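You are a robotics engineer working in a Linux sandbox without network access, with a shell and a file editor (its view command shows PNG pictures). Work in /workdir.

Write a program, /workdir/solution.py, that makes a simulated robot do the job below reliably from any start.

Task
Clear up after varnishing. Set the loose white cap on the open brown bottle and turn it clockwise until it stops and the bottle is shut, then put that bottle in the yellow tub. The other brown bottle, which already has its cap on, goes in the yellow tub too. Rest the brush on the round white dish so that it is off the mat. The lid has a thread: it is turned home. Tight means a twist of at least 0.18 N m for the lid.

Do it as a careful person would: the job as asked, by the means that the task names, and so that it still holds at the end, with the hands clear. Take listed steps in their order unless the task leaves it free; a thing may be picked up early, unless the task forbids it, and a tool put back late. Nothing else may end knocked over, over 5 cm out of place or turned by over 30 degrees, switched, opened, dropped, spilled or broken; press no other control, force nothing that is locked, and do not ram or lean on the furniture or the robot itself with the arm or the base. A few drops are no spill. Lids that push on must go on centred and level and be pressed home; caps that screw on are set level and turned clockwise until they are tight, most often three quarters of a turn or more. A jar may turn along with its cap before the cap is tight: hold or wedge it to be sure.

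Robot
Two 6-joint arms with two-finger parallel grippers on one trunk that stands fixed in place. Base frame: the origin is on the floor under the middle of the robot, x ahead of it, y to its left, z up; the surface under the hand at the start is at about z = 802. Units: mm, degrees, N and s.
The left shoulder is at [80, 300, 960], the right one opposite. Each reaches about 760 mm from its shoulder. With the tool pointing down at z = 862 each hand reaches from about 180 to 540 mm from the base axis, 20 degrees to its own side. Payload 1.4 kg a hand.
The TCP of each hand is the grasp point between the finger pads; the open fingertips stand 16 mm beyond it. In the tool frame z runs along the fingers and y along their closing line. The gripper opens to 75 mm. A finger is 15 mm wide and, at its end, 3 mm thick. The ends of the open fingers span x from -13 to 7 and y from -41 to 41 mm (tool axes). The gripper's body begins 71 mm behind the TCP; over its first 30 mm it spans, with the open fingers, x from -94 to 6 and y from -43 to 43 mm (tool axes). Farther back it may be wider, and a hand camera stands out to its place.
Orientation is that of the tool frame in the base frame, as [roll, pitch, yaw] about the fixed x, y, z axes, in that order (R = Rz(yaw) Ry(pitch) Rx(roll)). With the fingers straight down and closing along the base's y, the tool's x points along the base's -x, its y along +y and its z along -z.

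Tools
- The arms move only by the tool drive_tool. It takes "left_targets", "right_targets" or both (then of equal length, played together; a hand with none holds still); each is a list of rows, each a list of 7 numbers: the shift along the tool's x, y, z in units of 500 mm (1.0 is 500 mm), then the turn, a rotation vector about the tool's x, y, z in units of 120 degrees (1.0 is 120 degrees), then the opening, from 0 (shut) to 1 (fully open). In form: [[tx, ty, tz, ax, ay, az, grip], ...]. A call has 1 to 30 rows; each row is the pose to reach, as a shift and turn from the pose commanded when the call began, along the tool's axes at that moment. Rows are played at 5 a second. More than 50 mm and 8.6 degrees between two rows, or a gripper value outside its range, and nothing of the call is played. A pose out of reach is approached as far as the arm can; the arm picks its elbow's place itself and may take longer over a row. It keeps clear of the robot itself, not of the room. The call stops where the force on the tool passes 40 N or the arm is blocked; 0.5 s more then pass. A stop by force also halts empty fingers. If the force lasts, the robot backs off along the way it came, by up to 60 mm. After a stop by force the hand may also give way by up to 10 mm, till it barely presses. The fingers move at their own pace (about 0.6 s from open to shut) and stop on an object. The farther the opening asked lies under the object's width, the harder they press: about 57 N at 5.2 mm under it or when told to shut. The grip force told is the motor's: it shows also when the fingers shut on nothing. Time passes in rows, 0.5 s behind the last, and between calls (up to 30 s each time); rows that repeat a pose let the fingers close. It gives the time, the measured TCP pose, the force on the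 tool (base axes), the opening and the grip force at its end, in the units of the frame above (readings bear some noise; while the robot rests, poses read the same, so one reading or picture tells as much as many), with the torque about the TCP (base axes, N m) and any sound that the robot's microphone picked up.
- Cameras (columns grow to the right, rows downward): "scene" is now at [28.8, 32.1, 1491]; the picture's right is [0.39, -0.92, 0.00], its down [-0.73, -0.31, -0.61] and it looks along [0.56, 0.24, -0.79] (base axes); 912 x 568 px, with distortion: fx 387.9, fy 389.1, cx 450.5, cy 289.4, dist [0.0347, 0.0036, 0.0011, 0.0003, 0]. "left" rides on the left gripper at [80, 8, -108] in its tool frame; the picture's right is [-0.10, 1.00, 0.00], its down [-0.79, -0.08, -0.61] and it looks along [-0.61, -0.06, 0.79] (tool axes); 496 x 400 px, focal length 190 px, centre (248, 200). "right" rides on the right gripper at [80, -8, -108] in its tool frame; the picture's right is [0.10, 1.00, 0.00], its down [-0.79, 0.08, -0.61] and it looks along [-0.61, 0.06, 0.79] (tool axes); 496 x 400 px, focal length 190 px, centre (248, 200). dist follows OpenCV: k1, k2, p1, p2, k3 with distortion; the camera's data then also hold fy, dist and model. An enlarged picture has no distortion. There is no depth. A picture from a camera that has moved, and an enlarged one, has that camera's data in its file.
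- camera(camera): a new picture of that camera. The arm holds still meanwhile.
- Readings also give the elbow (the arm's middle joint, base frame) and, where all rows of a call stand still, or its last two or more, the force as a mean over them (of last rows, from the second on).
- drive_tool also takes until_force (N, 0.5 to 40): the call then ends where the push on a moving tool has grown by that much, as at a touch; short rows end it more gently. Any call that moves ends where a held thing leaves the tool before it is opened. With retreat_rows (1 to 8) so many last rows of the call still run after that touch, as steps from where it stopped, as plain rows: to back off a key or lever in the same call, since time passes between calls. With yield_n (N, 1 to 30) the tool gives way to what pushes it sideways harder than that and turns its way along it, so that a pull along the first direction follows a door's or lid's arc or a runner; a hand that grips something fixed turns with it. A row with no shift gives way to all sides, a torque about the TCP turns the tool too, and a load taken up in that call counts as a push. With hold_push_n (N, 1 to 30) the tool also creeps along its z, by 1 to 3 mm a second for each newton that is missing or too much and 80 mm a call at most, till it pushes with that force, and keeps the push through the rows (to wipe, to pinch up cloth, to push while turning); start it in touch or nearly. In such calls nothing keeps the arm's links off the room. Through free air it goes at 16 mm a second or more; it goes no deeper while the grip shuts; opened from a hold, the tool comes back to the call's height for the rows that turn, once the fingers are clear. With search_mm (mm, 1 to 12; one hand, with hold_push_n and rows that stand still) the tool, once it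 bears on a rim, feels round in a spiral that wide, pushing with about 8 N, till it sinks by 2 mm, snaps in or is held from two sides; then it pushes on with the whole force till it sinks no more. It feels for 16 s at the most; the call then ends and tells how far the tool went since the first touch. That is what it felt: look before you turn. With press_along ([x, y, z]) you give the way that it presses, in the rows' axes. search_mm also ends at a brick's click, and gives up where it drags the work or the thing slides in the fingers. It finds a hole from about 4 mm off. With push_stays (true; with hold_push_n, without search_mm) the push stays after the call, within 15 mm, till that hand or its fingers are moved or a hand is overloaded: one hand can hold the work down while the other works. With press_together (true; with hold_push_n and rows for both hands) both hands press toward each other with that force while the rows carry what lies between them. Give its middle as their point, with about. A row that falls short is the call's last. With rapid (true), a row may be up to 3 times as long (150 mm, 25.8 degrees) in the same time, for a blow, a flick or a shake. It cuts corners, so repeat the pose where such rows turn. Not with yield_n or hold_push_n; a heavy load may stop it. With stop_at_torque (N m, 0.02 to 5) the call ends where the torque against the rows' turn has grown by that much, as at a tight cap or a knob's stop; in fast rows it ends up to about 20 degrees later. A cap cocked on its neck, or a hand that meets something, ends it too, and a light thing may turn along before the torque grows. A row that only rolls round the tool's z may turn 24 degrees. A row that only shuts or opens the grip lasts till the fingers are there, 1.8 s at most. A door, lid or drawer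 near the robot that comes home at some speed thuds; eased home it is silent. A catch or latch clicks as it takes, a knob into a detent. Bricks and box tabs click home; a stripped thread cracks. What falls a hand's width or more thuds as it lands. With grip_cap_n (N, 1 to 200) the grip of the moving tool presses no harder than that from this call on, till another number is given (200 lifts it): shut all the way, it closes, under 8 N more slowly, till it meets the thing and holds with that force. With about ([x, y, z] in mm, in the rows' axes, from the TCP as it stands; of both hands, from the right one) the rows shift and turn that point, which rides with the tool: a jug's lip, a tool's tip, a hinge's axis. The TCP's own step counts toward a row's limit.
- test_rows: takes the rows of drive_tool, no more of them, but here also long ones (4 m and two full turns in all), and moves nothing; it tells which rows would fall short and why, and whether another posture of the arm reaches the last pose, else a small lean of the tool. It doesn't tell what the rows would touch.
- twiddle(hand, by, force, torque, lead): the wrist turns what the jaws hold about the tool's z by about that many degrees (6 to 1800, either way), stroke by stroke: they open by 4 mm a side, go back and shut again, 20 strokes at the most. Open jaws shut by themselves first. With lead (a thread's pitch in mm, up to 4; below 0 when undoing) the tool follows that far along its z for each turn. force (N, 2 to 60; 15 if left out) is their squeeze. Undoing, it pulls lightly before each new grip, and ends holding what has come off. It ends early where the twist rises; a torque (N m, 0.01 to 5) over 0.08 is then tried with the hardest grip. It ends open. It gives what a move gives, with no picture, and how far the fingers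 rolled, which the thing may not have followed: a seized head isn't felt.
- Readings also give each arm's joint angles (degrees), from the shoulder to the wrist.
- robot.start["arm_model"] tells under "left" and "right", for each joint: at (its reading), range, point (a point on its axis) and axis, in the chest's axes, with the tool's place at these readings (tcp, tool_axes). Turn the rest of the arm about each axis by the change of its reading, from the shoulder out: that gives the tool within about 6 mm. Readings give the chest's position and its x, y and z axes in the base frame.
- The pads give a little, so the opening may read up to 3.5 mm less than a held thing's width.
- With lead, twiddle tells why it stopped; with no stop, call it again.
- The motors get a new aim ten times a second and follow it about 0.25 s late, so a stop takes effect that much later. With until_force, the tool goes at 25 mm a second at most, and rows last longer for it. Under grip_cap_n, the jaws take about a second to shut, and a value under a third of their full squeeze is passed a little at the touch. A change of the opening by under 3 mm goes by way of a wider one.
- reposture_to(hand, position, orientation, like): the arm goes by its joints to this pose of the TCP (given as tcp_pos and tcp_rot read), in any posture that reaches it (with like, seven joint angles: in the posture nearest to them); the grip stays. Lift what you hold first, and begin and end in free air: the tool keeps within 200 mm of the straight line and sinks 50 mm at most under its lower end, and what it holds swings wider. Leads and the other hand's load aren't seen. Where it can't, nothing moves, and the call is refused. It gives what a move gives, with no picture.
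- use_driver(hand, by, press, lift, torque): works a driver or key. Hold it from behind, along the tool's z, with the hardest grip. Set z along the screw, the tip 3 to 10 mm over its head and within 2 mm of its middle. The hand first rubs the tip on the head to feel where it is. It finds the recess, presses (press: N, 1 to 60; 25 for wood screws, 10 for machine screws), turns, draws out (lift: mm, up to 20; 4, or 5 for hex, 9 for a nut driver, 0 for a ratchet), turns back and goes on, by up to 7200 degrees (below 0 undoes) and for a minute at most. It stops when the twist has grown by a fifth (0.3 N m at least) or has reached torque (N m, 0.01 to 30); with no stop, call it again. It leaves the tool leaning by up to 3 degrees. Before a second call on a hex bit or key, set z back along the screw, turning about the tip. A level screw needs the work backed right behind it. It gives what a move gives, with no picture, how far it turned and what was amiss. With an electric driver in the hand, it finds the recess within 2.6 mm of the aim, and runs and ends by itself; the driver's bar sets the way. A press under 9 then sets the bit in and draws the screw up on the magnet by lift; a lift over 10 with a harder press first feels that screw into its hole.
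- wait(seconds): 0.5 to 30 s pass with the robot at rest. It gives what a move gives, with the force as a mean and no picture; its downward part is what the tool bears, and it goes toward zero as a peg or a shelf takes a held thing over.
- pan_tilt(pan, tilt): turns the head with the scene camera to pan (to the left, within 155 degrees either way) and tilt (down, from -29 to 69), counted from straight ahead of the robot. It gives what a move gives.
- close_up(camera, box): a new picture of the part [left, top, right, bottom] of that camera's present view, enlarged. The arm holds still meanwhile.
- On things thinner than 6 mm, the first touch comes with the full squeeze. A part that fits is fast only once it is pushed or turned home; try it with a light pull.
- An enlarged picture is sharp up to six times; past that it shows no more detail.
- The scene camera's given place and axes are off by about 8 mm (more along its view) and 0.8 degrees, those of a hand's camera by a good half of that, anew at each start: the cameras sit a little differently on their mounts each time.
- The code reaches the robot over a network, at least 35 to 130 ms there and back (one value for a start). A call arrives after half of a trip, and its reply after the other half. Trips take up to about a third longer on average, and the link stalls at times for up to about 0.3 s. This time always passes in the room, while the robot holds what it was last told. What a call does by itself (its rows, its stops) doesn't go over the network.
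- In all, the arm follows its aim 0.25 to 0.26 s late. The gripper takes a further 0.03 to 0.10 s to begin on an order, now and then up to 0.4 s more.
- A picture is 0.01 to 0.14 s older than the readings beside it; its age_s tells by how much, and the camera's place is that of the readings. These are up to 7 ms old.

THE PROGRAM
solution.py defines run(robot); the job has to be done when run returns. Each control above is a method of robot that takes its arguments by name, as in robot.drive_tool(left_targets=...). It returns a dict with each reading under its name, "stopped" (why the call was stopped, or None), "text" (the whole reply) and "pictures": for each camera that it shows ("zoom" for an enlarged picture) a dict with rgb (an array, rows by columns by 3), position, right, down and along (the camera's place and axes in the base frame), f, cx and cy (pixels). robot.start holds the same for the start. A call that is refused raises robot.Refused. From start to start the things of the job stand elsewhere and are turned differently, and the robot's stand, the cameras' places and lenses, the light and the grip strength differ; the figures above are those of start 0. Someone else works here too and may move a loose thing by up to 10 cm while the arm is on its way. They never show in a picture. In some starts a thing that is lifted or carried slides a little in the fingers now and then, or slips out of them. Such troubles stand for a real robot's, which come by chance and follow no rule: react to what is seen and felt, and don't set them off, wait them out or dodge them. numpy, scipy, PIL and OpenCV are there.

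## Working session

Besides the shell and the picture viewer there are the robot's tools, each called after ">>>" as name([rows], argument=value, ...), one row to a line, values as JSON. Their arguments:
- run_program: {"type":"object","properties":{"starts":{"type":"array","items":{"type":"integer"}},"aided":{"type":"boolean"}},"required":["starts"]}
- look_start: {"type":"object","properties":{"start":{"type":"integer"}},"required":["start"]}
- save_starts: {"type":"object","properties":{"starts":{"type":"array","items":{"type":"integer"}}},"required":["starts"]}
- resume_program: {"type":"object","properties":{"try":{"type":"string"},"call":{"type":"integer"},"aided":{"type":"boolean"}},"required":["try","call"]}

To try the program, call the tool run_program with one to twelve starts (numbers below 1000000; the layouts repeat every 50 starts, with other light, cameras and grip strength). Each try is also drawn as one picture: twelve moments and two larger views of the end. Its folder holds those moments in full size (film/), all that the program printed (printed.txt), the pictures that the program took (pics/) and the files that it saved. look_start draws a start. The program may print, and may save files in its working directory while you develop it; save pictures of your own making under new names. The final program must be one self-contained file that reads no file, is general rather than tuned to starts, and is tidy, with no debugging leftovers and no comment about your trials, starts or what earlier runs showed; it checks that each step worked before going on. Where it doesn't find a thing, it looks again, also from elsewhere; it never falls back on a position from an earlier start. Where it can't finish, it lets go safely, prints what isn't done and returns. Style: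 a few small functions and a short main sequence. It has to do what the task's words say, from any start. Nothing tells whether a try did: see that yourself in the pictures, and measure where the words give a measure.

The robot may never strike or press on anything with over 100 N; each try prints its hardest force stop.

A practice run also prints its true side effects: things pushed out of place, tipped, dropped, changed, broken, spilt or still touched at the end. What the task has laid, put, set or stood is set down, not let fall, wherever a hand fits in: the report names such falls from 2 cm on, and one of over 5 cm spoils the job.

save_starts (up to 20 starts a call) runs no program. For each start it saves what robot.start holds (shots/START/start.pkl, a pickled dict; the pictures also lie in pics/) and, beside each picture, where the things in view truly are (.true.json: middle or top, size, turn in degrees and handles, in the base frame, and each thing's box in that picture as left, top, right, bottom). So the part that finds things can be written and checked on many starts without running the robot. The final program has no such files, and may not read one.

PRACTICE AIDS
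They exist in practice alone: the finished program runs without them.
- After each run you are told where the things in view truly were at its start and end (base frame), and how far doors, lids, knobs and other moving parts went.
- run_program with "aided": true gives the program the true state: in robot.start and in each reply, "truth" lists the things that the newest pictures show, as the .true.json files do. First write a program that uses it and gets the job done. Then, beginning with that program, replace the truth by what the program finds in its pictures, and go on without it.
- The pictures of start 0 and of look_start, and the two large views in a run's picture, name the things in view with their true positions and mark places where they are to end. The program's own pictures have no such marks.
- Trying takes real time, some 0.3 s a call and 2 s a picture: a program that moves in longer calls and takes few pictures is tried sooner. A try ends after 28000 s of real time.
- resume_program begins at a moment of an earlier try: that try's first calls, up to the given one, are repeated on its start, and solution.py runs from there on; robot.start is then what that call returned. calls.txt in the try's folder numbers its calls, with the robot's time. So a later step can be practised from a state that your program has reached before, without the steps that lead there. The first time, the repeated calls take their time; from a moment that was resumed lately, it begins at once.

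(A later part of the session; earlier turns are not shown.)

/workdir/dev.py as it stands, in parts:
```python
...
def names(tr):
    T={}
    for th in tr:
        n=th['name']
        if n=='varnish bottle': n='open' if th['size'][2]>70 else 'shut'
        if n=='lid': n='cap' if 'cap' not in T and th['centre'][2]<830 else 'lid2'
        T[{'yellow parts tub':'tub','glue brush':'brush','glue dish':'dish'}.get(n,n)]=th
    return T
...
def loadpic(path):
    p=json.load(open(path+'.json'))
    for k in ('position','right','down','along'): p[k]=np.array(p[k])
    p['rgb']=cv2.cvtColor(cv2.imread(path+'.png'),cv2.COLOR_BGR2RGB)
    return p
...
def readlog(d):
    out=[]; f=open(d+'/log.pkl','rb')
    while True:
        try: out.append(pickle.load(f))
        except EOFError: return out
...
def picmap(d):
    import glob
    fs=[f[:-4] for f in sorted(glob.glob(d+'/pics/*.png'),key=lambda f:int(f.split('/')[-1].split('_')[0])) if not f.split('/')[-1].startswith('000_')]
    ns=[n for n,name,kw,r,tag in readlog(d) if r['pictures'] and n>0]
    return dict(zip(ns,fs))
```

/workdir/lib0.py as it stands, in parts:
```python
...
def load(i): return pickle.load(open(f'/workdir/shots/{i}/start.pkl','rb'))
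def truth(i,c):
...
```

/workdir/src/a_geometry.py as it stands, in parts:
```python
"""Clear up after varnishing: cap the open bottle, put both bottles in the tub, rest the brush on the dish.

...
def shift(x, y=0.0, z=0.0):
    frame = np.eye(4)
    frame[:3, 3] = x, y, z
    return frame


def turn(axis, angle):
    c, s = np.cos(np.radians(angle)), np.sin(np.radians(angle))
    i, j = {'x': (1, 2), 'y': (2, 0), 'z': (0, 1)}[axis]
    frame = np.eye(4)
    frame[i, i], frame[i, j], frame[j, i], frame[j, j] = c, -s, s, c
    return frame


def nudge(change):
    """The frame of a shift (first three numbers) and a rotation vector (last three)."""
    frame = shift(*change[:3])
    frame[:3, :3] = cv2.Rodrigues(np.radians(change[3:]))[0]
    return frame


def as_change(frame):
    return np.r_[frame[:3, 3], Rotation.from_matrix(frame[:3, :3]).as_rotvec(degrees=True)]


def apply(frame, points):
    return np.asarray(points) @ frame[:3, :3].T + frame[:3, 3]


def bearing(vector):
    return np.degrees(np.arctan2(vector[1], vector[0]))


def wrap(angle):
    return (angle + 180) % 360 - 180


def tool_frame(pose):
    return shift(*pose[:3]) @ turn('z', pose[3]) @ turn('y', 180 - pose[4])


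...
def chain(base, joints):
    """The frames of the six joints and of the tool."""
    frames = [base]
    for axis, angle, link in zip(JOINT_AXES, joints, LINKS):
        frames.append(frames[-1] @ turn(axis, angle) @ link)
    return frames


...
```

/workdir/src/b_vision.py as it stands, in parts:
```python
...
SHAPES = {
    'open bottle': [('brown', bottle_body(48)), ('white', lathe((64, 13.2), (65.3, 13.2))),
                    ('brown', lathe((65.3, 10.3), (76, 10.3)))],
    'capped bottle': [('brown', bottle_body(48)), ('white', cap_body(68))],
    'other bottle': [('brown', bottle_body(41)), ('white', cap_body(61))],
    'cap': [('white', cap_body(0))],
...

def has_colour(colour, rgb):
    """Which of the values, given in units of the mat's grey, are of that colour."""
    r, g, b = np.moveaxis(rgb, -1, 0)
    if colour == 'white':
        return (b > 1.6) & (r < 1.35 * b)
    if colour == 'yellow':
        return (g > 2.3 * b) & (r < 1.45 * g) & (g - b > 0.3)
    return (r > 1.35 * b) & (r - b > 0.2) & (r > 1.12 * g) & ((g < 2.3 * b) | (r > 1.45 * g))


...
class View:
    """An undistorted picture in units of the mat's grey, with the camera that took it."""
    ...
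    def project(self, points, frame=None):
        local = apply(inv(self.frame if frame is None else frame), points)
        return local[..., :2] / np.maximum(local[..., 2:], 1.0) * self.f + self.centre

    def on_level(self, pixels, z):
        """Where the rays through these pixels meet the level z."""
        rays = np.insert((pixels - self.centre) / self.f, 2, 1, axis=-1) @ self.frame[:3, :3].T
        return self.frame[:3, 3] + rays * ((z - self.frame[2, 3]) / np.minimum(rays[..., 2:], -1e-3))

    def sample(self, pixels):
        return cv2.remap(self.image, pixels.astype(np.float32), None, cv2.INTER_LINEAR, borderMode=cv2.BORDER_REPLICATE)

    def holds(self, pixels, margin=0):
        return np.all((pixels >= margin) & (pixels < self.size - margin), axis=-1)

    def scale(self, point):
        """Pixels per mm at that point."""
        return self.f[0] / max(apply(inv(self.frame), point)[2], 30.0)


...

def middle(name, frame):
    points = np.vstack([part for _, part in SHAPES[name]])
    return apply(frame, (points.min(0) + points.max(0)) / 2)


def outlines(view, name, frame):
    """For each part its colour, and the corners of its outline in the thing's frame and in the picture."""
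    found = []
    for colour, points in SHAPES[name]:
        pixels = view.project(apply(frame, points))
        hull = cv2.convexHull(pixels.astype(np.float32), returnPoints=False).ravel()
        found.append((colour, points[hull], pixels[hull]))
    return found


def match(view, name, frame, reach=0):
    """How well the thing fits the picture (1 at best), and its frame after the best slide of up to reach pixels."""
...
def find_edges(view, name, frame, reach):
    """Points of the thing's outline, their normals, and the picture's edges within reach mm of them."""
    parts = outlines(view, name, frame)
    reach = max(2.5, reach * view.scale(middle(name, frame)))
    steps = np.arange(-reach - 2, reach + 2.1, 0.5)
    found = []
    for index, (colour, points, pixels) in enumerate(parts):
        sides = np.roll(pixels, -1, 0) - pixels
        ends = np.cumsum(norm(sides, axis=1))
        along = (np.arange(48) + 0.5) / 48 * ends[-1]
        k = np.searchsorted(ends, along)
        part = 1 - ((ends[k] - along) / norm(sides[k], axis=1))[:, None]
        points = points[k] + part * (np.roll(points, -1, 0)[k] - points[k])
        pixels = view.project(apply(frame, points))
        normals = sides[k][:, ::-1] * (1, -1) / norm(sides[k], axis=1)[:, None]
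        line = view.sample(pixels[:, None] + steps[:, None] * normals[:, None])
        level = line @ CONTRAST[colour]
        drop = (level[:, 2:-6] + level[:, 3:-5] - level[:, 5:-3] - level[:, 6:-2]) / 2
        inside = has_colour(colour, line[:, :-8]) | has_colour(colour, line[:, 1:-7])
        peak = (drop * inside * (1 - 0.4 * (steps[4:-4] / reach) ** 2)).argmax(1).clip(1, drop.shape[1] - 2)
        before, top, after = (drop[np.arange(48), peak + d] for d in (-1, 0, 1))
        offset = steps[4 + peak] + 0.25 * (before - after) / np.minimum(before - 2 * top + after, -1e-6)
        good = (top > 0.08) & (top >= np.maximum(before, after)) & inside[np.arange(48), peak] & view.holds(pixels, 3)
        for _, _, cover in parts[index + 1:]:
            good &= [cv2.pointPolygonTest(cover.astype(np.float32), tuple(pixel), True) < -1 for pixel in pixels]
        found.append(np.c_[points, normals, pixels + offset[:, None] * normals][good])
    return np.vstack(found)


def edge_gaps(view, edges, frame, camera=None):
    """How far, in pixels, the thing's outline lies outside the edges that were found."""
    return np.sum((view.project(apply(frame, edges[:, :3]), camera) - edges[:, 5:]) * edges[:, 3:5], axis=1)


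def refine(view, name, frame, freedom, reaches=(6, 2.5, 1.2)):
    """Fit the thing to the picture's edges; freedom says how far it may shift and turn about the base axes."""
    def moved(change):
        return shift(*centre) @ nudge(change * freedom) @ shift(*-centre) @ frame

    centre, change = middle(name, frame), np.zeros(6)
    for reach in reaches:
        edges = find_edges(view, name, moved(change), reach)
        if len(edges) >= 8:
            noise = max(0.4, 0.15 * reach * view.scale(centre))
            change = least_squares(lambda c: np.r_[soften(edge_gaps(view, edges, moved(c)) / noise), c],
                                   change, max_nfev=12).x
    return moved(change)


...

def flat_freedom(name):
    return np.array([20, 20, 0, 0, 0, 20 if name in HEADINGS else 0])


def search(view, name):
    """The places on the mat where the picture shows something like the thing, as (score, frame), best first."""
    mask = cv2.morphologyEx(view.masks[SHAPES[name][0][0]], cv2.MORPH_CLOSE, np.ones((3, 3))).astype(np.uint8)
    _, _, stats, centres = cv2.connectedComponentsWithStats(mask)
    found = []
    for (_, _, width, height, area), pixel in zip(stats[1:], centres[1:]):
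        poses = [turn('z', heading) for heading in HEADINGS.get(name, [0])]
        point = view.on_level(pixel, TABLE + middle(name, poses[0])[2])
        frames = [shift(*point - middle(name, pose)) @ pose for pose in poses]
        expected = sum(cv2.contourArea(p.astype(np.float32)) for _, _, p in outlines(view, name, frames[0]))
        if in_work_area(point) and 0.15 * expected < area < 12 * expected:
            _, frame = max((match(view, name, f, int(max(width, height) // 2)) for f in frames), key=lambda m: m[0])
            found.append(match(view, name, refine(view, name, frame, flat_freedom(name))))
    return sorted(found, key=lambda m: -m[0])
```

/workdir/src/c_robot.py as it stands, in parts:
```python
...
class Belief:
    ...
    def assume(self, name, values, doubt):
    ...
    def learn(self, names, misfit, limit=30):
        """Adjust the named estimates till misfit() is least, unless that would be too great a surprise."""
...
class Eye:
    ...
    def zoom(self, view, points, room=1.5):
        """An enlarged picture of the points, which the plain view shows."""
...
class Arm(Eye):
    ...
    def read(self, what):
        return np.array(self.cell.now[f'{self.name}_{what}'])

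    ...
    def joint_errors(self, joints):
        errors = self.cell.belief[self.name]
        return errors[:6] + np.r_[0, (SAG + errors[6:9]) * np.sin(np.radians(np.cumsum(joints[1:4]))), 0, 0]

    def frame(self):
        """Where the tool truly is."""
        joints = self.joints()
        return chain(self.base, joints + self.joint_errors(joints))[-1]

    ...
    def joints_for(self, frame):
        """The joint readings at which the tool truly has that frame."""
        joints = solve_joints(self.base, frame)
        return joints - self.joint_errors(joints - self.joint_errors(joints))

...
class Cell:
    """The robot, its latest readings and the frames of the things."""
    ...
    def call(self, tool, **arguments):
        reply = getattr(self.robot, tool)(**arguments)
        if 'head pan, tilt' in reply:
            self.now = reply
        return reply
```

```bash
cd /workdir && python3 - <<'E'
s=open('/workdir/src/b_vision.py').read()
s=s.replace('''HEADINGS = {'tub\'''','''BULKS = {'open bottle': (0, 0, 20, 76), 'capped bottle': (0, 0, 20, 79), 'other bottle': (0, 0, 20, 72),
         'cap': (0, 0, 13, 11), 'tub': (52, 37, 13, 55), 'dish': (0, 0, 42, 29), 'brush': (75, 9, 10, 13)}
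HEADINGS = {'tub\'''')
s=s.replace('''def has_colour(''','''def distance(points, name, frame):
    """About how far the points lie outside the thing."""
    long, wide, radius, height = BULKS[name]
    local = apply(inv(frame), points)
    aside = norm(np.maximum(np.abs(local[..., :2]) - (long, wide), 0), axis=-1) - radius
    return np.maximum(aside, np.abs(local[..., 2] - height / 2) - height / 2)


def has_colour(''',1)
s=s.replace('''    """Points of the thing's outline, their normals, and the picture's edges within reach mm of them."""''','''    """Points of the outline with their normals and the edges within reach mm; and what share has an edge."""''')
s=s.replace('''    found = []
    for index, (colour, points, pixels) in enumerate(parts):
        sides''','''    found, count = [], 0
    for index, (colour, points, pixels) in enumerate(parts):
        sides''')
s=s.replace('''        good = (top > 0.08) & (top >= np.maximum(before, after)) & inside[np.arange(48), peak] & view.holds(pixels, 3)
        for _, _, cover in parts[index + 1:]:
            good &= [cv2.pointPolygonTest(cover.astype(np.float32), tuple(pixel), True) < -1 for pixel in pixels]
        found.append(np.c_[points, normals, pixels + offset[:, None] * normals][good])
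    return np.vstack(found)''','''        shown = view.holds(pixels, 3)
        for _, _, cover in parts[index + 1:]:
            shown &= [cv2.pointPolygonTest(cover.astype(np.float32), tuple(pixel), True) < -1 for pixel in pixels]
        good = shown & (top > 0.08) & (top >= np.maximum(before, after)) & inside[np.arange(48), peak]
        found.append(np.c_[points, normals, pixels + offset[:, None] * normals][good])
        count += shown.sum()
    return np.vstack(found), sum(map(len, found)) / max(count, 1)''')
s=s.replace("edges = find_edges(view, name, moved(change), reach)","edges, _ = find_edges(view, name, moved(change), reach)")
s=s.replace('''def flat_freedom(name):
    return np.array([20, 20, 0, 0, 0, 20 if name in HEADINGS else 0])
''','''def flat_freedom(name, height=0):
    return np.array([20, 20, height, 0, 0, 20 if name in HEADINGS else 0])


def quality(view, name, frame):
    """How well both the colours and the edges bear the thing out (1 at best)."""
    return min(match(view, name, frame)[0], find_edges(view, name, frame, 1.5)[1])
''')
s=s.replace('''            found.append(match(view, name, refine(view, name, frame, flat_freedom(name))))''','''            frame = refine(view, name, frame, flat_freedom(name, view.eye.height_doubt))
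            found.append((quality(view, name, frame), frame))''')
open('/workdir/src/b_vision.py','w').write(s)
E
cat > t9.py <<'E'
exec(open('src/a_geometry.py').read()+open('src/b_vision.py').read())
import pickle, time, lib0
class Eye:
    height_doubt=3
    def true_frame(s,g): return g
NM={'tub':'tub','open':'open bottle','shut':'other bottle','dish':'dish','brush':'brush','cap':'cap'}
t=time.time()
for i in range(40):
    s=lib0.load(i); T=lib0.truth(i,'scene'); v=View(s['pictures']['scene'],Eye()); out=f'{i:2d}'; known={}
    for k,n in NM.items():
        f=search(v,n)
        def free(fr):
            m=middle(n,fr); ray=m+np.linspace(0,0.2,30)[:,None]*(v.frame[:3,3]-m)
            ray=np.vstack([ray,m-np.linspace(0,0.05,10)[:,None]*(v.frame[:3,3]-m)])
            return all(distance(ray,a,b).min()>0 for a,b in known.items())
        f=[x for x in f if free(x[1])]
        if f: f=f[:1]+[x for x in f[1:] if norm(x[1][:2,3]-f[0][1][:2,3])>20]
        if k not in T or not f: out+=f' | {k} --- {f[0][0] if f else 0:.2f}    '; continue
        d=norm(f[0][1][:2,3]-T[k]['centre'][:2])
        if f[0][0]>0.5: known[n]=f[0][1]
        out+=f" | {k} {d:3.0f} {f[0][0]:.2f} {f[1][0] if len(f)>1 else 0:.2f}"
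        if n in HEADINGS: out+=f" {wrap((bearing(f[0][1][:,0])-T[k]['yaw'])*(2 if k=='tub' else 1)):.0f}"
    print(out)
print(time.time()-t)
E
python3 t9.py
```

```text
 0 | tub   7 0.93 0.00 -1 | open   8 0.86 0.38 | shut   9 0.91 0.17 | dish   5 0.56 0.35 | brush   5 0.64 0.01 0 | cap   6 0.58 0.35
 1 | tub  12 0.54 0.00 12 | open   4 0.78 0.42 | shut   5 0.78 0.14 | dish  15 0.65 0.32 | brush   9 0.72 0.01 1 | cap 319 0.58 0.56
 2 | tub  27 0.62 0.00 3 | open  23 0.85 0.48 | shut  27 0.71 0.01 | dish  35 0.65 0.25 | brush  25 0.70 0.07 -1 | cap 319 0.69 0.56
 3 | tub  15 0.93 0.00 -1 | open  13 0.72 0.43 | shut  12 0.90 0.31 | dish  13 0.85 0.25 | brush  11 0.74 0.08 -0 | cap  17 0.73 0.58
 4 | tub   6 0.85 0.00 2 | open   5 0.87 0.40 | shut   4 0.86 0.09 | dish   9 0.67 0.17 | brush   5 0.52 0.11 1 | cap   6 0.81 0.42
 5 | tub  13 0.90 0.00 -0 | open  13 0.63 0.44 | shut  13 0.94 0.30 | dish  14 0.48 0.31 | brush  14 0.69 0.18 0 | cap  11 0.83 0.55
 6 | tub  18 0.90 0.00 -2 | open  21 0.89 0.47 | shut  20 0.79 0.22 | dish  22 0.71 0.38 | brush  18 0.54 0.00 -1 | cap 225 0.46 0.31
 7 | tub   9 0.91 0.00 -2 | open  12 0.87 0.47 | shut  14 0.81 0.08 | dish   9 0.81 0.21 | brush  16 0.77 0.20 -0 | cap   9 0.60 0.44
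 8 | tub  22 0.83 0.00 -0 | open  23 0.81 0.47 | shut  23 0.90 0.07 | dish 106 0.38 0.08 | brush  25 0.69 0.00 1 | cap  23 0.60 0.50
 9 | tub  19 0.90 0.00 -0 | open  17 0.88 0.46 | shut  19 0.76 0.05 | dish  26 0.81 0.04 | brush  25 0.54 0.24 1 | cap  16 0.80 0.33
10 | tub  17 0.85 0.00 -0 | open  23 0.89 0.37 | shut  21 0.77 0.08 | dish  24 0.81 0.00 | brush  20 0.65 0.00 2 | cap  26 0.81 0.00
11 | tub   8 0.90 0.00 -1 | open  10 0.89 0.47 | shut   8 0.95 0.36 | dish   8 0.58 0.42 | brush   8 0.78 0.03 -0 | cap  14 0.71 0.62
12 | tub  16 0.83 0.00 -1 | open  15 0.65 0.41 | shut  11 0.85 0.01 | dish  17 0.85 0.17 | brush  10 0.67 0.00 -0 | cap  13 0.52 0.33
13 | tub   6 0.91 0.00 1 | open   8 0.86 0.37 | shut   8 0.73 0.16 | dish 501 0.29 0.12 | brush  73 0.34 0.00 -179 | cap   5 0.62 0.56
14 | tub  10 0.85 0.00 -2 | open  12 0.79 0.47 | shut  15 0.79 0.13 | dish 889 0.33 0.27 | brush  17 0.74 0.08 -0 | cap  16 0.56 0.34
15 | tub   9 0.90 0.00 1 | open   7 0.72 0.47 | shut   6 0.79 0.31 | dish  12 0.69 0.31 | brush  11 0.76 0.00 1 | cap  12 0.56 0.41
16 | tub  18 0.75 0.00 -1 | open  17 0.78 0.39 | shut  14 0.75 0.07 | dish 443 0.21 0.07 | brush  17 0.57 0.00 -1 | cap  22 0.62 0.29
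17 | tub  23 0.60 0.00 0 | open  15 0.67 0.39 | shut  13 0.67 0.07 | dish  15 0.60 0.25 | brush  14 0.59 0.08 -2 | cap  14 0.62 0.49
18 | tub  12 0.81 0.00 -0 | open  13 0.78 0.42 | shut  12 0.81 0.31 | dish  20 0.23 0.19 | brush  14 0.71 0.00 0 | cap  18 0.58 0.50
19 | tub   7 0.92 0.00 1 | open   6 0.90 0.47 | shut   6 0.70 0.15 | dish   9 0.73 0.25 | brush   6 0.69 0.00 1 | cap   7 0.75 0.38
20 | tub  20 0.93 0.00 -0 | open  21 0.80 0.45 | shut  18 0.89 0.03 | dish  19 0.77 0.21 | brush  18 0.59 0.00 -0 | cap  29 0.60 0.27
21 | tub   7 0.92 0.00 -2 | open   7 0.77 0.46 | shut   1 0.78 0.07 | dish   8 0.40 0.33 | brush   3 0.43 0.04 -0 | cap   7 0.62 0.58
22 | tub  13 0.83 0.00 1 | open  12 0.50 0.46 | shut  11 0.76 0.36 | dish  10 0.81 0.27 | brush  11 0.78 0.22 1 | cap  18 0.65 0.33
23 | tub  27 0.94 0.00 0 | open  25 0.85 0.42 | shut  24 0.87 0.02 | dish  25 0.69 0.12 | brush  24 0.41 0.01 0 | cap  30 0.77 0.60
24 | tub  16 0.90 0.00 -1 | open  20 0.80 0.46 | shut  19 0.78 0.07 | dish  16 0.88 0.15 | brush  16 0.81 0.01 -0 | cap --- 0.42    
25 | tub   8 0.83 0.00 -0 | open   7 0.84 0.41 | shut   6 0.73 0.07 | dish 399 0.33 0.25 | brush   6 0.67 0.00 0 | cap  11 0.75 0.58
26 | tub   8 0.92 0.00 -0 | open   8 0.76 0.43 | shut   9 0.84 0.02 | dish   6 0.90 0.08 | brush  10 0.73 0.00 -1 | cap 622 0.35 0.35
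27 | tub   2 0.94 0.00 -1 | open   2 0.79 0.46 | shut   7 0.71 0.03 | dish   9 0.71 0.23 | brush   9 0.57 0.00 -0 | cap  13 0.71 0.31
28 | tub  12 0.83 0.00 3 | open  22 0.83 0.41 | shut  17 0.81 0.16 | dish  12 0.81 0.21 | brush  13 0.48 0.19 2 | cap 385 0.54 0.29
29 | tub  11 0.90 0.00 1 | open  12 0.87 0.46 | shut  12 0.80 0.01 | dish 854 0.29 0.27 | brush   6 0.30 0.00 -2 | cap  10 0.58 0.48
30 | tub  12 0.90 0.00 -1 | open  13 0.88 0.42 | shut  10 0.88 0.31 | dish   8 0.69 0.25 | brush   5 0.66 0.00 -1 | cap  11 0.27 0.21
31 | tub   8 0.79 0.00 -1 | open   6 0.86 0.43 | shut   4 0.85 0.12 | dish   5 0.67 0.35 | brush   6 0.53 0.00 -0 | cap   4 0.84 0.46
32 | tub   8 0.93 0.00 -1 | open   7 0.80 0.50 | shut   6 0.91 0.07 | dish 984 0.23 0.21 | brush   9 0.70 0.22 -1 | cap   9 0.62 0.40
33 | tub  13 0.92 0.00 -2 | open   8 0.79 0.45 | shut   8 0.76 0.03 | dish  17 0.56 0.31 | brush   8 0.81 0.00 -1 | cap  13 0.85 0.54
34 | tub  14 0.92 0.00 -1 | open  13 0.59 0.44 | shut  15 0.84 0.27 | dish  14 0.79 0.04 | brush  12 0.84 0.20 0 | cap  14 0.75 0.27
35 | tub   6 0.88 0.00 -0 | open   8 0.78 0.45 | shut  11 0.82 0.34 | dish  21 0.56 0.23 | brush  11 0.76 0.24 0 | cap   9 0.77 0.31
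36 | tub  14 0.79 0.00 2 | open  16 0.57 0.46 | shut  13 0.76 0.07 | dish  16 0.85 0.33 | brush  16 0.65 0.30 -0 | cap 135 0.48 0.32
37 | tub   8 0.73 0.00 -2 | open  11 0.87 0.46 | shut  10 0.79 0.13 | dish  13 0.52 0.33 | brush   8 0.70 0.22 -1 | cap  14 0.77 0.50
38 | tub  14 0.88 0.00 -1 | open  17 0.78 0.50 | shut  16 0.82 0.04 | dish  12 0.88 0.35 | brush  15 0.49 0.00 1 | cap 413 0.62 0.40
39 | tub  17 0.85 0.00 1 | open  15 0.79 0.38 | shut  14 0.83 0.14 | dish  14 0.67 0.10 | brush  11 0.79 0.00 -1 | cap  12 0.65 0.29
31.172013521194458
```

```bash
cd /workdir && python3 - <<'E'
s=open('/workdir/src/b_vision.py').read()
s=s.replace('''def middle(name, frame):
    points = np.vstack([part for _, part in SHAPES[name]])
    return apply(frame, (points.min(0) + points.max(0)) / 2)
''','''def skin(name, frame):
    return apply(frame, np.vstack([part for _, part in SHAPES[name]]))


def middle(name, frame):
    points = skin(name, np.eye(4))
    return apply(frame, (points.min(0) + points.max(0)) / 2)
''')
s=s.replace('''def flat_freedom(name, height=0):
    return np.array([20, 20, height, 0, 0, 20 if name in HEADINGS else 0])''','''def flat_freedom(name, height=3):
    return np.array([20, 20, height, 0, 0, 20 if name in HEADINGS else 0])''')
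s=s.replace("flat_freedom(name, view.eye.height_doubt)","flat_freedom(name)")
s+='''

def spot(view, name, frame, reach, freedom=None):
    """The thing's frame as the view shows it within reach mm of the given one, or None."""
    centre = middle(name, frame)
    if not view.holds(view.project(centre), 5):
        return None
    _, frame = match(view, name, frame, int(reach * view.scale(centre)) + 1)
    frame = refine(view, name, frame, flat_freedom(name) if freedom is None else freedom)
    return frame if quality(view, name, frame) > 0.5 else None
'''
open('/workdir/src/b_vision.py','w').write(s)
E
cat > src/d_sensing.py <<'E'
# ---------------------------------------------------------------- finding the things

THINGS = ('tub', 'open bottle', 'other bottle', 'dish', 'brush', 'cap')


def standing(x, y, heading=0.0):
    return shift(x, y, TABLE) @ turn('z', heading)


def explained(cell, view, name, frame):
    """Whether the line of sight to that frame passes through another thing."""
    pixel = view.project(middle(name, frame))
    sight = np.array([view.on_level(pixel, TABLE + height) for height in range(1, 80, 4)])
    return any(distance(sight, other, place).min() < 0 for other, place in cell.things.items() if other != name)


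def find(cell, view, name):
    """Check the view's hints of the thing in enlarged pictures; return the best (picture, frame) or None."""
    hints = [frame for score, frame in search(view, name) if score > 0.15 and not explained(cell, view, name, frame)]
    best, found = 0.55, None
    for frame in hints[:4]:
        close = view.eye.zoom(view, skin(name, frame))
        frame = refine(close, name, match(close, name, frame, 10)[1], flat_freedom(name))
        score = quality(close, name, frame)
        if score > best:
            best, found = score, (close, frame)
        if best > 0.8:
            break
    return found


def learn_from(cell, view, name, frame):
    """Improve the estimates of the camera and of the thing from the thing's edges in the view."""
    def misfit():
        camera = view.eye.true_frame(view.given) @ nudge(cell.belief['jitter'])
        return edge_gaps(view, edges, standing(*cell.belief[name]), camera) / noise

    edges, _ = find_edges(view, name, frame, 1.5)
    blur = 0.25 + 0.25 * view.scale(middle(name, frame))
    edges = edges[np.abs(edge_gaps(view, edges, frame)) < 2 * blur]
    noise = blur * np.sqrt(len(edges) / 8)
    if len(edges) < 15 or not cell.belief.learn([view.eye.name, name, 'jitter'], misfit):
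        return False
    view.frame = view.eye.true_frame(view.given)
    cell.things.update({thing: standing(*cell.belief[thing]) for thing in cell.things})
    return True


def learn_all(cell, view):
    """Learn from each known thing in a hand's view; return how many served."""
    cell.belief.assume('jitter', 0, [0.6, 0.6, 0.6, 0.12, 0.12, 0.12])
    count = 0
    for name in list(cell.things):
        frame = spot(view, name, cell.things[name], 25 if count else 60, flat_freedom(name, 8))
        count += frame is not None and learn_from(cell, view, name, frame)
    return count


def survey(cell, view):
    """Add to the known things those that the view shows."""
    cell.belief.assume('jitter', 0, [0.3, 0.3, 0.3, 0.03, 0.03, 0.03])
    for name in THINGS:
        found = None if name in cell.things else find(cell, view, name)
        if found:
            close, frame = found
            cell.things[name] = frame
            cell.belief.assume(name, [*frame[:2, 3], bearing(frame[:, 0])], [99, 99, 20 if name in HEADINGS else 0.01])
            learn_from(cell, close, name, frame)


def fingertip(view, point):
    """The pixel of the black fingertip that stands against something pale near that point."""
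    corner = np.round(view.project(point)).astype(int) - 45
    window = view.sample(np.moveaxis(np.mgrid[0:90, 0:110].T + corner, 0, 0)).mean(2)
    limit = window.min() + 0.3 * (np.median(window[:40]) - window.min())
    dark = cv2.morphologyEx((window <= limit).astype(np.uint8), cv2.MORPH_OPEN, np.ones((3, 3)))
    _, labels, stats, _ = cv2.connectedComponentsWithStats(dark)
    rows, columns = np.nonzero(labels == 1 + stats[1:, cv2.CC_STAT_AREA].argmax())
    return corner + (columns[rows < rows.min() + 3].mean(), rows.min() - 0.5)


def learn_fingertips(cell, arm):
    """Learn how the hand's camera sits from where it sees the open fingertips."""
    def misfit():
        return (view.project(apply(arm.frame(), tips), arm.true_frame(view.given)) - seen).ravel() / 0.7

    view = View(cell.call('close_up', camera=arm.name, box=[168, 120, 328, 249])['pictures']['zoom'], arm)
    tips = np.array([[5.0, side * (arm.read('finger_gap') / 2 + 1.1), 16] for side in (-1, 1)])
    seen = np.array([fingertip(view, tip) for tip in apply(arm.frame(), tips)])
    return cell.belief.learn([arm.name], misfit, 16)
E
cat > off.py <<'E'
import glob
for f in sorted(glob.glob('/workdir/src/*.py')): exec(open(f).read())
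import dev,time,pickle,sys
np.set_printoptions(precision=2,suppress=True,linewidth=220)
NM={'tub':'tub','open':'open bottle','shut':'other bottle','dish':'dish','brush':'brush','cap':'cap'}
class Fake:
    def __init__(s,start): s.start=start
E
cat > t12.py <<'E'
exec(open('off.py').read())
import lib0
for st in (2,7,19):
    d=f'runs/005_start{st}'; L=dev.readlog(d); pm=dev.picmap(d); T=dev.names(L[0][3]['truth'])
    def views(side):
        out=[]
        for n,name,kw,r,tag in L:
            if 'left_tcp_pos' in r: last=r
            if name=='camera' and kw['camera']==side and tag=='cal': out.append((last,dev.loadpic(pm[n])))
        return out
    def tips(cell,arm):
        d6=f'runs/006_start{st}'; pm6=dev.picmap(d6)
        for n,name,kw,r,tag in dev.readlog(d6):
            if 'left_tcp_pos' in r: cell.now=r
            if name=='close_up' and kw['camera']==arm.name:
                cell.call=lambda *a,**k:{'pictures':{'zoom':dev.loadpic(pm6[n])}}
                return learn_fingertips(cell,arm)
    def fresh(true):
        cell=Cell(Fake(L[0][3]))
        cell.belief.assume('jitter', 0, [0.3, 0.3, 0.3, 0.03, 0.03, 0.03])
        for n,name,kw,r,tag in L:
            if name=='close_up':
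                k=tag; nm=NM[k]; fr=standing(*T[k]['centre'][:2],T[k]['yaw'] if nm in HEADINGS else 0)
                if true:
                    cell.things[nm]=fr; cell.belief.assume(nm,[*fr[:2,3],bearing(fr[:,0])],[.3,.3,.3 if nm in HEADINGS else .01]) if nm!='brush' else cell.belief.assume(nm,[*fr[:2,3],bearing(fr[:,0])],[3,3,1])
                    continue
                v=View(dev.loadpic(pm[n]),cell.head); f=spot(v,nm,fr,40)
                if f is None: print('no',nm); continue
                cell.things[nm]=f; cell.belief.assume(nm,[*f[:2,3],bearing(f[:,0])],[99,99,20 if nm in HEADINGS else .01]); learn_from(cell,v,nm,f)
        cell.things={n:cell.things[n] for n in THINGS if n in cell.things}
        return cell
    ref=fresh(True); t=time.time()
    for arm in ref.arms:
        ok=tips(ref,arm); cnt=[]
        for now,p in views(arm.name):
            ref.now=now; cnt.append(learn_all(ref,View(p,arm)))
        print(st,arm.name,ok,cnt,'\n  ',ref.belief[arm.name],'\n  ',np.sqrt(np.diag(ref.belief.cov))[ref.belief.slots[arm.name]],time.time()-t)
    V=views('right')
    for k in (1,2,3,5,8,36):
        cell=fresh(False); arm=cell.arms[0]; tips(cell,arm)
        for now,p in V[:k]:
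            cell.now=now; learn_all(cell,View(p,arm))
        E=[]
        for pose in ([420,-200,830,15,0],[420,-200,880,-60,0],[420,-200,880,90,0],[600,-100,820,20,40],[740,-100,880,15,60],[300,-100,880,40,0]):
            q=arm.joints_for(tool_frame(pose)); tr=chain(arm.base,q+ref.arms[0].joint_errors(q))[-1]
            E.append(np.r_[tr[:3,3]-pose[:3],as_change(tr@inv(tool_frame(pose)))[3:]])
        E=np.array(E); print('  views',k,'mean',E.mean(0),'rms',np.sqrt((E**2).mean(0)),'things',np.array([cell.things[NM[a]][:2,3]-T[a]['centre'][:2] for a in ('open','cap','tub') if NM[a] in cell.things]).ravel())
E
python3 t12.py
```

```text
2 right True [5, 2, 6, 5, 3, 4, 4, 5, 5, 4, 5, 4, 3, 3, 4, 5, 5, 5, 4, 5, 3, 4, 5, 3, 5, 4, 5, 5, 5, 4, 2, 4, 4, 4, 4, 5] 
   [-0.46  2.04 -2.61  2.84 -0.13 -3.6  -0.51 -0.03  0.05  0.26  2.75 -1.06  0.29 -0.64 -0.29] 
   [0.03 0.09 0.38 0.09 0.04 0.16 0.09 0.36 0.1  0.16 0.31 0.21 0.04 0.04 0.16] 10.124945878982544
2 left True [4, 3, 4, 4, 4, 3, 4, 5, 4, 4, 4, 2, 3, 4] 
   [ 0.52  2.15 -2.04  3.19 -0.46  1.24 -0.55 -0.1   0.08  3.54 -3.91  7.01  0.69  0.37  0.19] 
   [0.04 0.11 0.39 0.17 0.08 0.19 0.12 0.38 0.23 0.23 0.39 0.26 0.08 0.07 0.19] 13.900540351867676
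  views 1 mean [ 2.91 -4.25  1.94 -0.72  0.82  0.63] rms [3.13 4.65 2.48 0.84 0.84 0.69] things [-3.97  5.1  -3.76  5.54 -5.48  5.55]
  views 2 mean [ 3.95 -3.14  1.6  -0.64  0.43  0.37] rms [4.1  3.59 1.86 0.69 0.46 0.45] things [-6.15  3.97 -5.96  4.69 -8.7   5.28]
  views 3 mean [ 3.65 -3.65  0.18 -0.12  0.1  -0.07] rms [3.69 4.13 0.24 0.23 0.15 0.11] things [-4.53  4.71 -4.44  5.17 -6.6   5.24]
  views 5 mean [ 3.96 -2.97  0.44 -0.02 -0.05 -0.13] rms [4.   3.5  0.67 0.15 0.13 0.14] things [-5.23  3.85 -5.05  4.57 -8.    5.01]
  views 8 mean [ 3.42 -3.15  0.64  0.02 -0.1  -0.29] rms [3.45 3.57 0.97 0.08 0.16 0.29] things [-4.88  3.2  -4.64  4.09 -7.7   4.54]
  views 36 mean [ 6.87 -3.39  0.13  0.05 -0.26 -0.6 ] rms [6.97 4.37 0.35 0.07 0.26 0.6 ] things [ -8.75   2.3   -8.72   3.09 -11.92   3.45]
7 right True [2, 3, 5, 4, 4, 4, 3, 3, 5, 4, 5, 5, 2, 4, 5, 3, 5, 2, 4, 3, 3, 1, 5, 3, 5, 4, 3, 5, 4, 5, 4, 5, 2, 4, 5, 3] 
   [ 0.02  3.31 -3.84  4.67  2.99  2.06 -0.86 -0.1   0.08 -4.22 -1.44  1.94 -0.83  0.15  0.56] 
   [0.03 0.11 0.39 0.1  0.05 0.16 0.1  0.37 0.1  0.18 0.3  0.21 0.05 0.05 0.16] 12.467983722686768
7 left True [3, 5, 4, 5, 3, 2, 4, 5, 5, 4, 1, 3, 5, 4] 
   [ 0.13  0.32 -0.56  0.99  0.06  1.93 -0.08  0.1  -0.18 -3.67 -0.66 -0.98 -0.05  0.27  0.04] 
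   [0.04 0.12 0.41 0.15 0.09 0.18 0.11 0.38 0.17 0.23 0.37 0.3  0.08 0.07 0.18] 16.48136019706726
  views 1 mean [ 0.05  1.48  5.7  -1.14  1.71  1.53] rms [1.83 1.53 6.35 1.24 1.73 1.56] things [ 6.31 -2.1   5.02 -2.31  5.33 -2.51]
  views 2 mean [ 3.49  3.05  3.58 -0.53  0.17  0.76] rms [3.83 3.13 3.61 0.54 0.24 0.8 ] things [-3.08 -3.8  -5.16 -4.17 -3.58 -5.12]
  views 3 mean [ 5.24  3.02  0.29 -0.16  0.05  0.52] rms [5.52 3.21 0.48 0.2  0.14 0.53] things [-4.5  -2.34 -6.24 -3.55 -4.64 -4.44]
  views 5 mean [ 5.71  3.71  0.48 -0.05 -0.14  0.53] rms [5.99 3.88 0.75 0.11 0.21 0.53] things [-5.68 -2.9  -7.1  -3.95 -6.14 -4.73]
  views 8 mean [ 5.56  3.02  0.51 -0.06 -0.09  0.39] rms [5.79 3.23 0.73 0.09 0.2  0.4 ] things [-5.95 -3.05 -7.6  -3.95 -6.53 -5.06]
  views 36 mean [ 9.28  3.31 -0.16  0.04 -0.36  0.16] rms [9.69 4.01 0.51 0.09 0.37 0.17] things [-10.61  -4.08 -12.28  -5.39 -11.4   -6.58]
19 right True [5, 3, 6, 5, 4, 4, 5, 3, 4, 5, 5, 5, 4, 4, 3, 5, 4, 4, 3, 6, 3, 4, 4, 5, 5, 4, 5, 6, 5, 4, 4, 3, 5, 4, 5, 4] 
   [ 0.21 -0.32 -0.06 -0.64  0.79 -0.59  0.25  0.05 -0.15  1.68  1.48 -2.69  0.35  0.36 -0.01] 
   [0.03 0.09 0.38 0.09 0.04 0.16 0.09 0.36 0.1  0.16 0.31 0.21 0.04 0.04 0.16] 11.156452655792236
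19 left True [2, 5, 1, 1, 3, 3, 4, 3, 4, 5, 4, 4, 6, 4] 
   [-1.19 -1.87  1.3  -2.63 -1.79  1.25  0.79  0.19 -0.41  8.5  -2.97 -0.94 -0.09 -0.12 -0.11] 
   [0.05 0.11 0.39 0.16 0.09 0.19 0.12 0.38 0.21 0.24 0.41 0.28 0.08 0.07 0.19] 14.438576221466064
no brush
  views 1 mean [ 2.48  3.39 -3.94  0.16 -0.23 -0.04] rms [2.65 3.44 4.02 0.2  0.23 0.07] things [-2.52  2.13 -1.93  2.76 -4.61  3.88]
no brush
  views 2 mean [ 1.88  3.27 -3.53  0.26 -0.07  0.07] rms [2.04 3.3  3.63 0.26 0.08 0.13] things [-2.14  1.96 -1.53  2.53 -4.46  3.74]
no brush
  views 3 mean [-4.1  -1.92 -0.46  0.13  0.04 -0.22] rms [4.3  2.11 0.62 0.13 0.05 0.23] things [6.58 4.35 7.13 5.32 4.1  6.42]
no brush
  views 5 mean [-3.43 -1.02 -0.7   0.17  0.07 -0.25] rms [3.58 1.29 0.74 0.18 0.07 0.26] things [5.12 3.42 5.64 4.6  2.28 5.83]
no brush
  views 8 mean [-4.41 -1.62 -0.38  0.09  0.09 -0.36] rms [4.63 1.94 0.52 0.17 0.09 0.37] things [5.63 2.86 6.14 4.22 2.93 5.29]
no brush
  views 36 mean [-0.05 -2.14  0.1   0.04 -0.04 -0.3 ] rms [0.45 2.21 0.22 0.04 0.04 0.3 ] things [ 0.41  2.11  0.38  2.86 -2.24  3.15]
```

```bash
cd /workdir && cat > t13.py <<'E'
exec(open('off.py').read())
import lib0
for i in range(40):
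    s=lib0.load(i); T={}
    for c in ('scene','left','right'): T.update(lib0.truth(i,c))
    sp=T.get('long spacer block'); ri=T.get('taped riser block')
    out=f"{i:2d} R{np.array(s['right_tcp_pos']).round()} {s['right_tcp_rot'][2]:6.0f} L{np.array(s['left_tcp_pos']).round()} {s['left_tcp_rot'][2]:6.0f}"
    if sp:
        xe=sp['centre'][0]-310; post=np.array([xe+75,sp['centre'][1]-14]); a=post-[60,-300]
        out+=f" edge {xe:.0f} post {post} r {norm(a):.0f} az {bearing(a):.0f} yaw {sp['yaw']}"
    if ri: out+=f" riser {ri['centre'][:2]}"
    out+=' '+' '.join(f"{k[0]}{np.array(T[k]['centre'][:2]).astype(int)}" for k in ('open','cap') if k in T)
    print(out)
E
python3 t13.py
```

```text
 0 R[ 396. -302.  884.]   -180 L[397. 299. 885.]    179 riser [602.0, 662.0] o[390 131] c[530   4]
 1 R[ 396. -303.  885.]   -180 L[397. 300. 885.]    179 edge 310 post [ 385. -500.] r 382 az -32 yaw -90.0 riser [652.0, 612.0] o[527 -55] c[ 670 -210]
 2 R[ 398. -300.  884.]   -180 L[399. 300. 886.]    180 edge 310 post [ 385. -500.] r 382 az -32 yaw -90.0 riser [652.0, 612.0] o[ 457 -110] c[ 580 -154]
 3 R[ 397. -303.  884.]    180 L[398. 301. 885.]    180 riser [752.0, 562.0] o[ 485 -122] c[ 611 -260]
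 4 R[ 397. -300.  884.]   -180 L[398. 297. 885.]    180 edge 260 post [ 335. -500.] r 340 az -36 yaw -90.0 riser [602.0, 612.0] o[450  44] c[ 530 -124]
 5 R[ 397. -303.  884.]    180 L[394. 298. 888.]    180 edge 260 post [ 335. -500.] r 340 az -36 yaw -90.0 riser [602.0, 612.0] o[ 326 -129] c[ 472 -210]
 6 R[ 398. -300.  884.]   -180 L[398. 301. 886.]    180 edge 310 post [ 385. -500.] r 382 az -32 yaw -90.0 riser [652.0, 612.0] o[ 537 -171] c[ 580 -289]
 7 R[ 400. -301.  885.]   -180 L[398. 300. 885.]    180 edge 260 post [ 335. -500.] r 340 az -36 yaw -90.0 riser [602.0, 612.0] o[448 -33] c[ 569 -210]
 8 R[ 398. -301.  885.]   -180 L[399. 301. 886.]    180 edge 260 post [ 335. -550.] r 372 az -42 yaw -90.0 riser [602.0, 562.0] o[457 -69] c[ 530 -126]
 9 R[ 398. -297.  885.]   -179 L[398. 297. 885.]    180 edge 260 post [ 335. -550.] r 372 az -42 yaw -90.0 riser [602.0, 562.0] o[ 445 -148] c[ 599 -260]
10 R[ 398. -301.  884.]   -180 L[399. 304. 889.]    180 edge 260 post [ 335. -550.] r 372 az -42 yaw -90.0 riser [602.0, 562.0] o[ 442 -196] c[ 530 -215]
11 R[ 398. -300.  884.]   -180 L[397. 302. 885.]   -180 edge 360 post [ 435. -400.] r 388 az -15 yaw -90.0 o[ 449 -213] c[ 630 -218]
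12 R[ 399. -298.  884.]   -180 L[398. 301. 886.]    180 edge 310 post [ 385. -500.] r 382 az -32 yaw -90.0 riser [652.0, 612.0] o[ 520 -136] c[ 580 -243]
13 R[ 397. -300.  884.]   -180 L[395. 300. 886.]    180 riser [602.0, 662.0] o[445 -68] c[ 635 -160]
14 R[ 317. -543.  892.]    180 L[399. 301. 887.]    180 edge 310 post [ 385. -350.] r 329 az -9 yaw -90.0 o[ 471 -218] c[ 580 -240]
15 R[ 396. -301.  884.]   -180 L[397. 302. 885.]    180 edge 210 post [ 285. -500.] r 301 az -42 yaw -90.0 riser [552.0, 612.0] o[ 452 -131] c[ 637 -210]
16 R[ 396. -303.  884.]   -180 L[399. 298. 885.]    179 edge 260 post [ 335. -500.] r 340 az -36 yaw -90.0 riser [602.0, 612.0] o[426  -7] c[530 -27]
17 R[ 398. -300.  885.]   -180 L[398. 300. 886.]    180 edge 360 post [ 435. -500.] r 425 az -28 yaw -90.0 riser [702.0, 612.0] o[ 418 -245] c[ 558 -210]
18 R[ 399. -302.  884.]    180 L[400. 300. 885.]    180 edge 260 post [ 335. -500.] r 340 az -36 yaw -90.0 riser [602.0, 612.0] o[411  24] c[530 -94]
19 R[ 397. -301.  884.]   -180 L[396. 300. 888.]    180 edge 210 post [ 285. -450.] r 270 az -34 yaw -90.0 riser [552.0, 662.0] o[457 -78] c[ 587 -160]
20 R[ 242. -596.  888.]    180 L[394. 300. 889.]    180 edge 310 post [ 385. -550.] r 410 az -38 yaw -90.0 riser [652.0, 562.0] o[ 476 -404] c[ 580 -367]
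21 R[ 308. -302.  885.]   -180 L[397. 300. 886.]    179 riser [652.0, 612.0] o[ 415 -252] c[ 492 -210]
22 R[ 398. -302.  884.]   -180 L[397. 300. 886.]    179 edge 260 post [ 335. -500.] r 340 az -36 yaw -90.0 riser [602.0, 612.0] o[405 -76] c[ 530 -251]
23 R[ 397. -299.  884.]   -179 L[397. 300. 885.]    180 edge 310 post [ 385. -550.] r 410 az -38 yaw -90.0 riser [652.0, 562.0] o[ 347 -121] c[ 537 -260]
24 R[ 394. -301.  886.]    180 L[398. 300. 887.]    180 edge 260 post [ 335. -500.] r 340 az -36 yaw -90.0 riser [602.0, 612.0] o[ 397 -290]
25 R[ 398. -300.  884.]   -180 L[400. 300. 885.]   -180 edge 210 post [ 285. -550.] r 336 az -48 yaw -90.0 riser [552.0, 562.0] o[ 427 -125] c[ 588 -260]
26 R[ 242. -606.  891.]    180 L[398. 297. 886.]    179 edge 310 post [ 385. -500.] r 382 az -32 yaw -90.0 riser [652.0, 612.0] o[ 519 -297] c[ 580 -398]
27 R[ 396. -303.  884.]    180 L[397. 299. 885.]    179 edge 260 post [ 335. -500.] r 340 az -36 yaw -90.0 riser [602.0, 612.0] o[337 -92] c[ 530 -166]
28 R[ 398. -297.  884.]   -180 L[398. 301. 885.]    180 edge 260 post [ 335. -550.] r 372 az -42 yaw -90.0 riser [602.0, 562.0] o[ 421 -222] c[ 530 -298]
29 R[ 398. -300.  885.]   -180 L[396. 300. 885.]    179 edge 310 post [ 385. -500.] r 382 az -32 yaw -90.0 riser [652.0, 612.0] o[453   2] c[580 -58]
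30 R[ 397. -298.  884.]   -179 L[397. 303. 885.]   -180 edge 260 post [ 335. -500.] r 340 az -36 yaw -90.0 riser [602.0, 612.0] o[ 408 -218] c[ 530 -317]
31 R[ 399. -298.  884.]   -180 L[399. 300. 886.]    180 edge 260 post [ 335. -450.] r 313 az -29 yaw -90.0 riser [602.0, 662.0] o[ 507 -200] c[ 652 -160]
32 R[ 399. -297.  885.]   -179 L[397. 300. 886.]    180 edge 260 post [ 335. -450.] r 313 az -29 yaw -90.0 riser [602.0, 662.0] o[495 120] c[530 -88]
33 R[ 400. -300.  885.]   -179 L[398. 300. 885.]    180 edge 210 post [ 285. -500.] r 301 az -42 yaw -90.0 riser [552.0, 612.0] o[326 -81] c[ 527 -210]
34 R[ 398. -300.  884.]   -179 L[305. 302. 885.]    180 edge 210 post [ 285. -650.] r 416 az -57 yaw -90.0 riser [552.0, 462.0] o[ 279 -135] c[ 480 -238]
35 R[ 398. -301.  885.]    180 L[398. 300. 886.]    180 edge 210 post [ 285. -500.] r 301 az -42 yaw -90.0 riser [552.0, 612.0] o[ 420 -146] c[ 403 -210]
36 R[ 398. -297.  885.]   -180 L[398. 300. 886.]    180 edge 310 post [ 385. -450.] r 358 az -25 yaw -90.0 riser [652.0, 662.0] o[ 457 -222] c[ 580 -351]
37 R[ 399. -300.  884.]   -180 L[397. 301. 885.]    180 edge 260 post [ 335. -450.] r 313 az -29 yaw -90.0 riser [602.0, 662.0] o[ 346 -198] c[ 449 -160]
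38 R[ 398. -297.  885.]   -180 L[396. 303. 886.]   -180 edge 210 post [ 285. -450.] r 270 az -34 yaw -90.0 riser [552.0, 662.0] o[ 428 -234] c[ 480 -257]
39 R[ 398. -300.  884.]   -180 L[302. 298. 893.]    180 edge 210 post [ 285. -650.] r 416 az -57 yaw -90.0 riser [552.0, 462.0] o[ 587 -280] c[ 647 -360]
```

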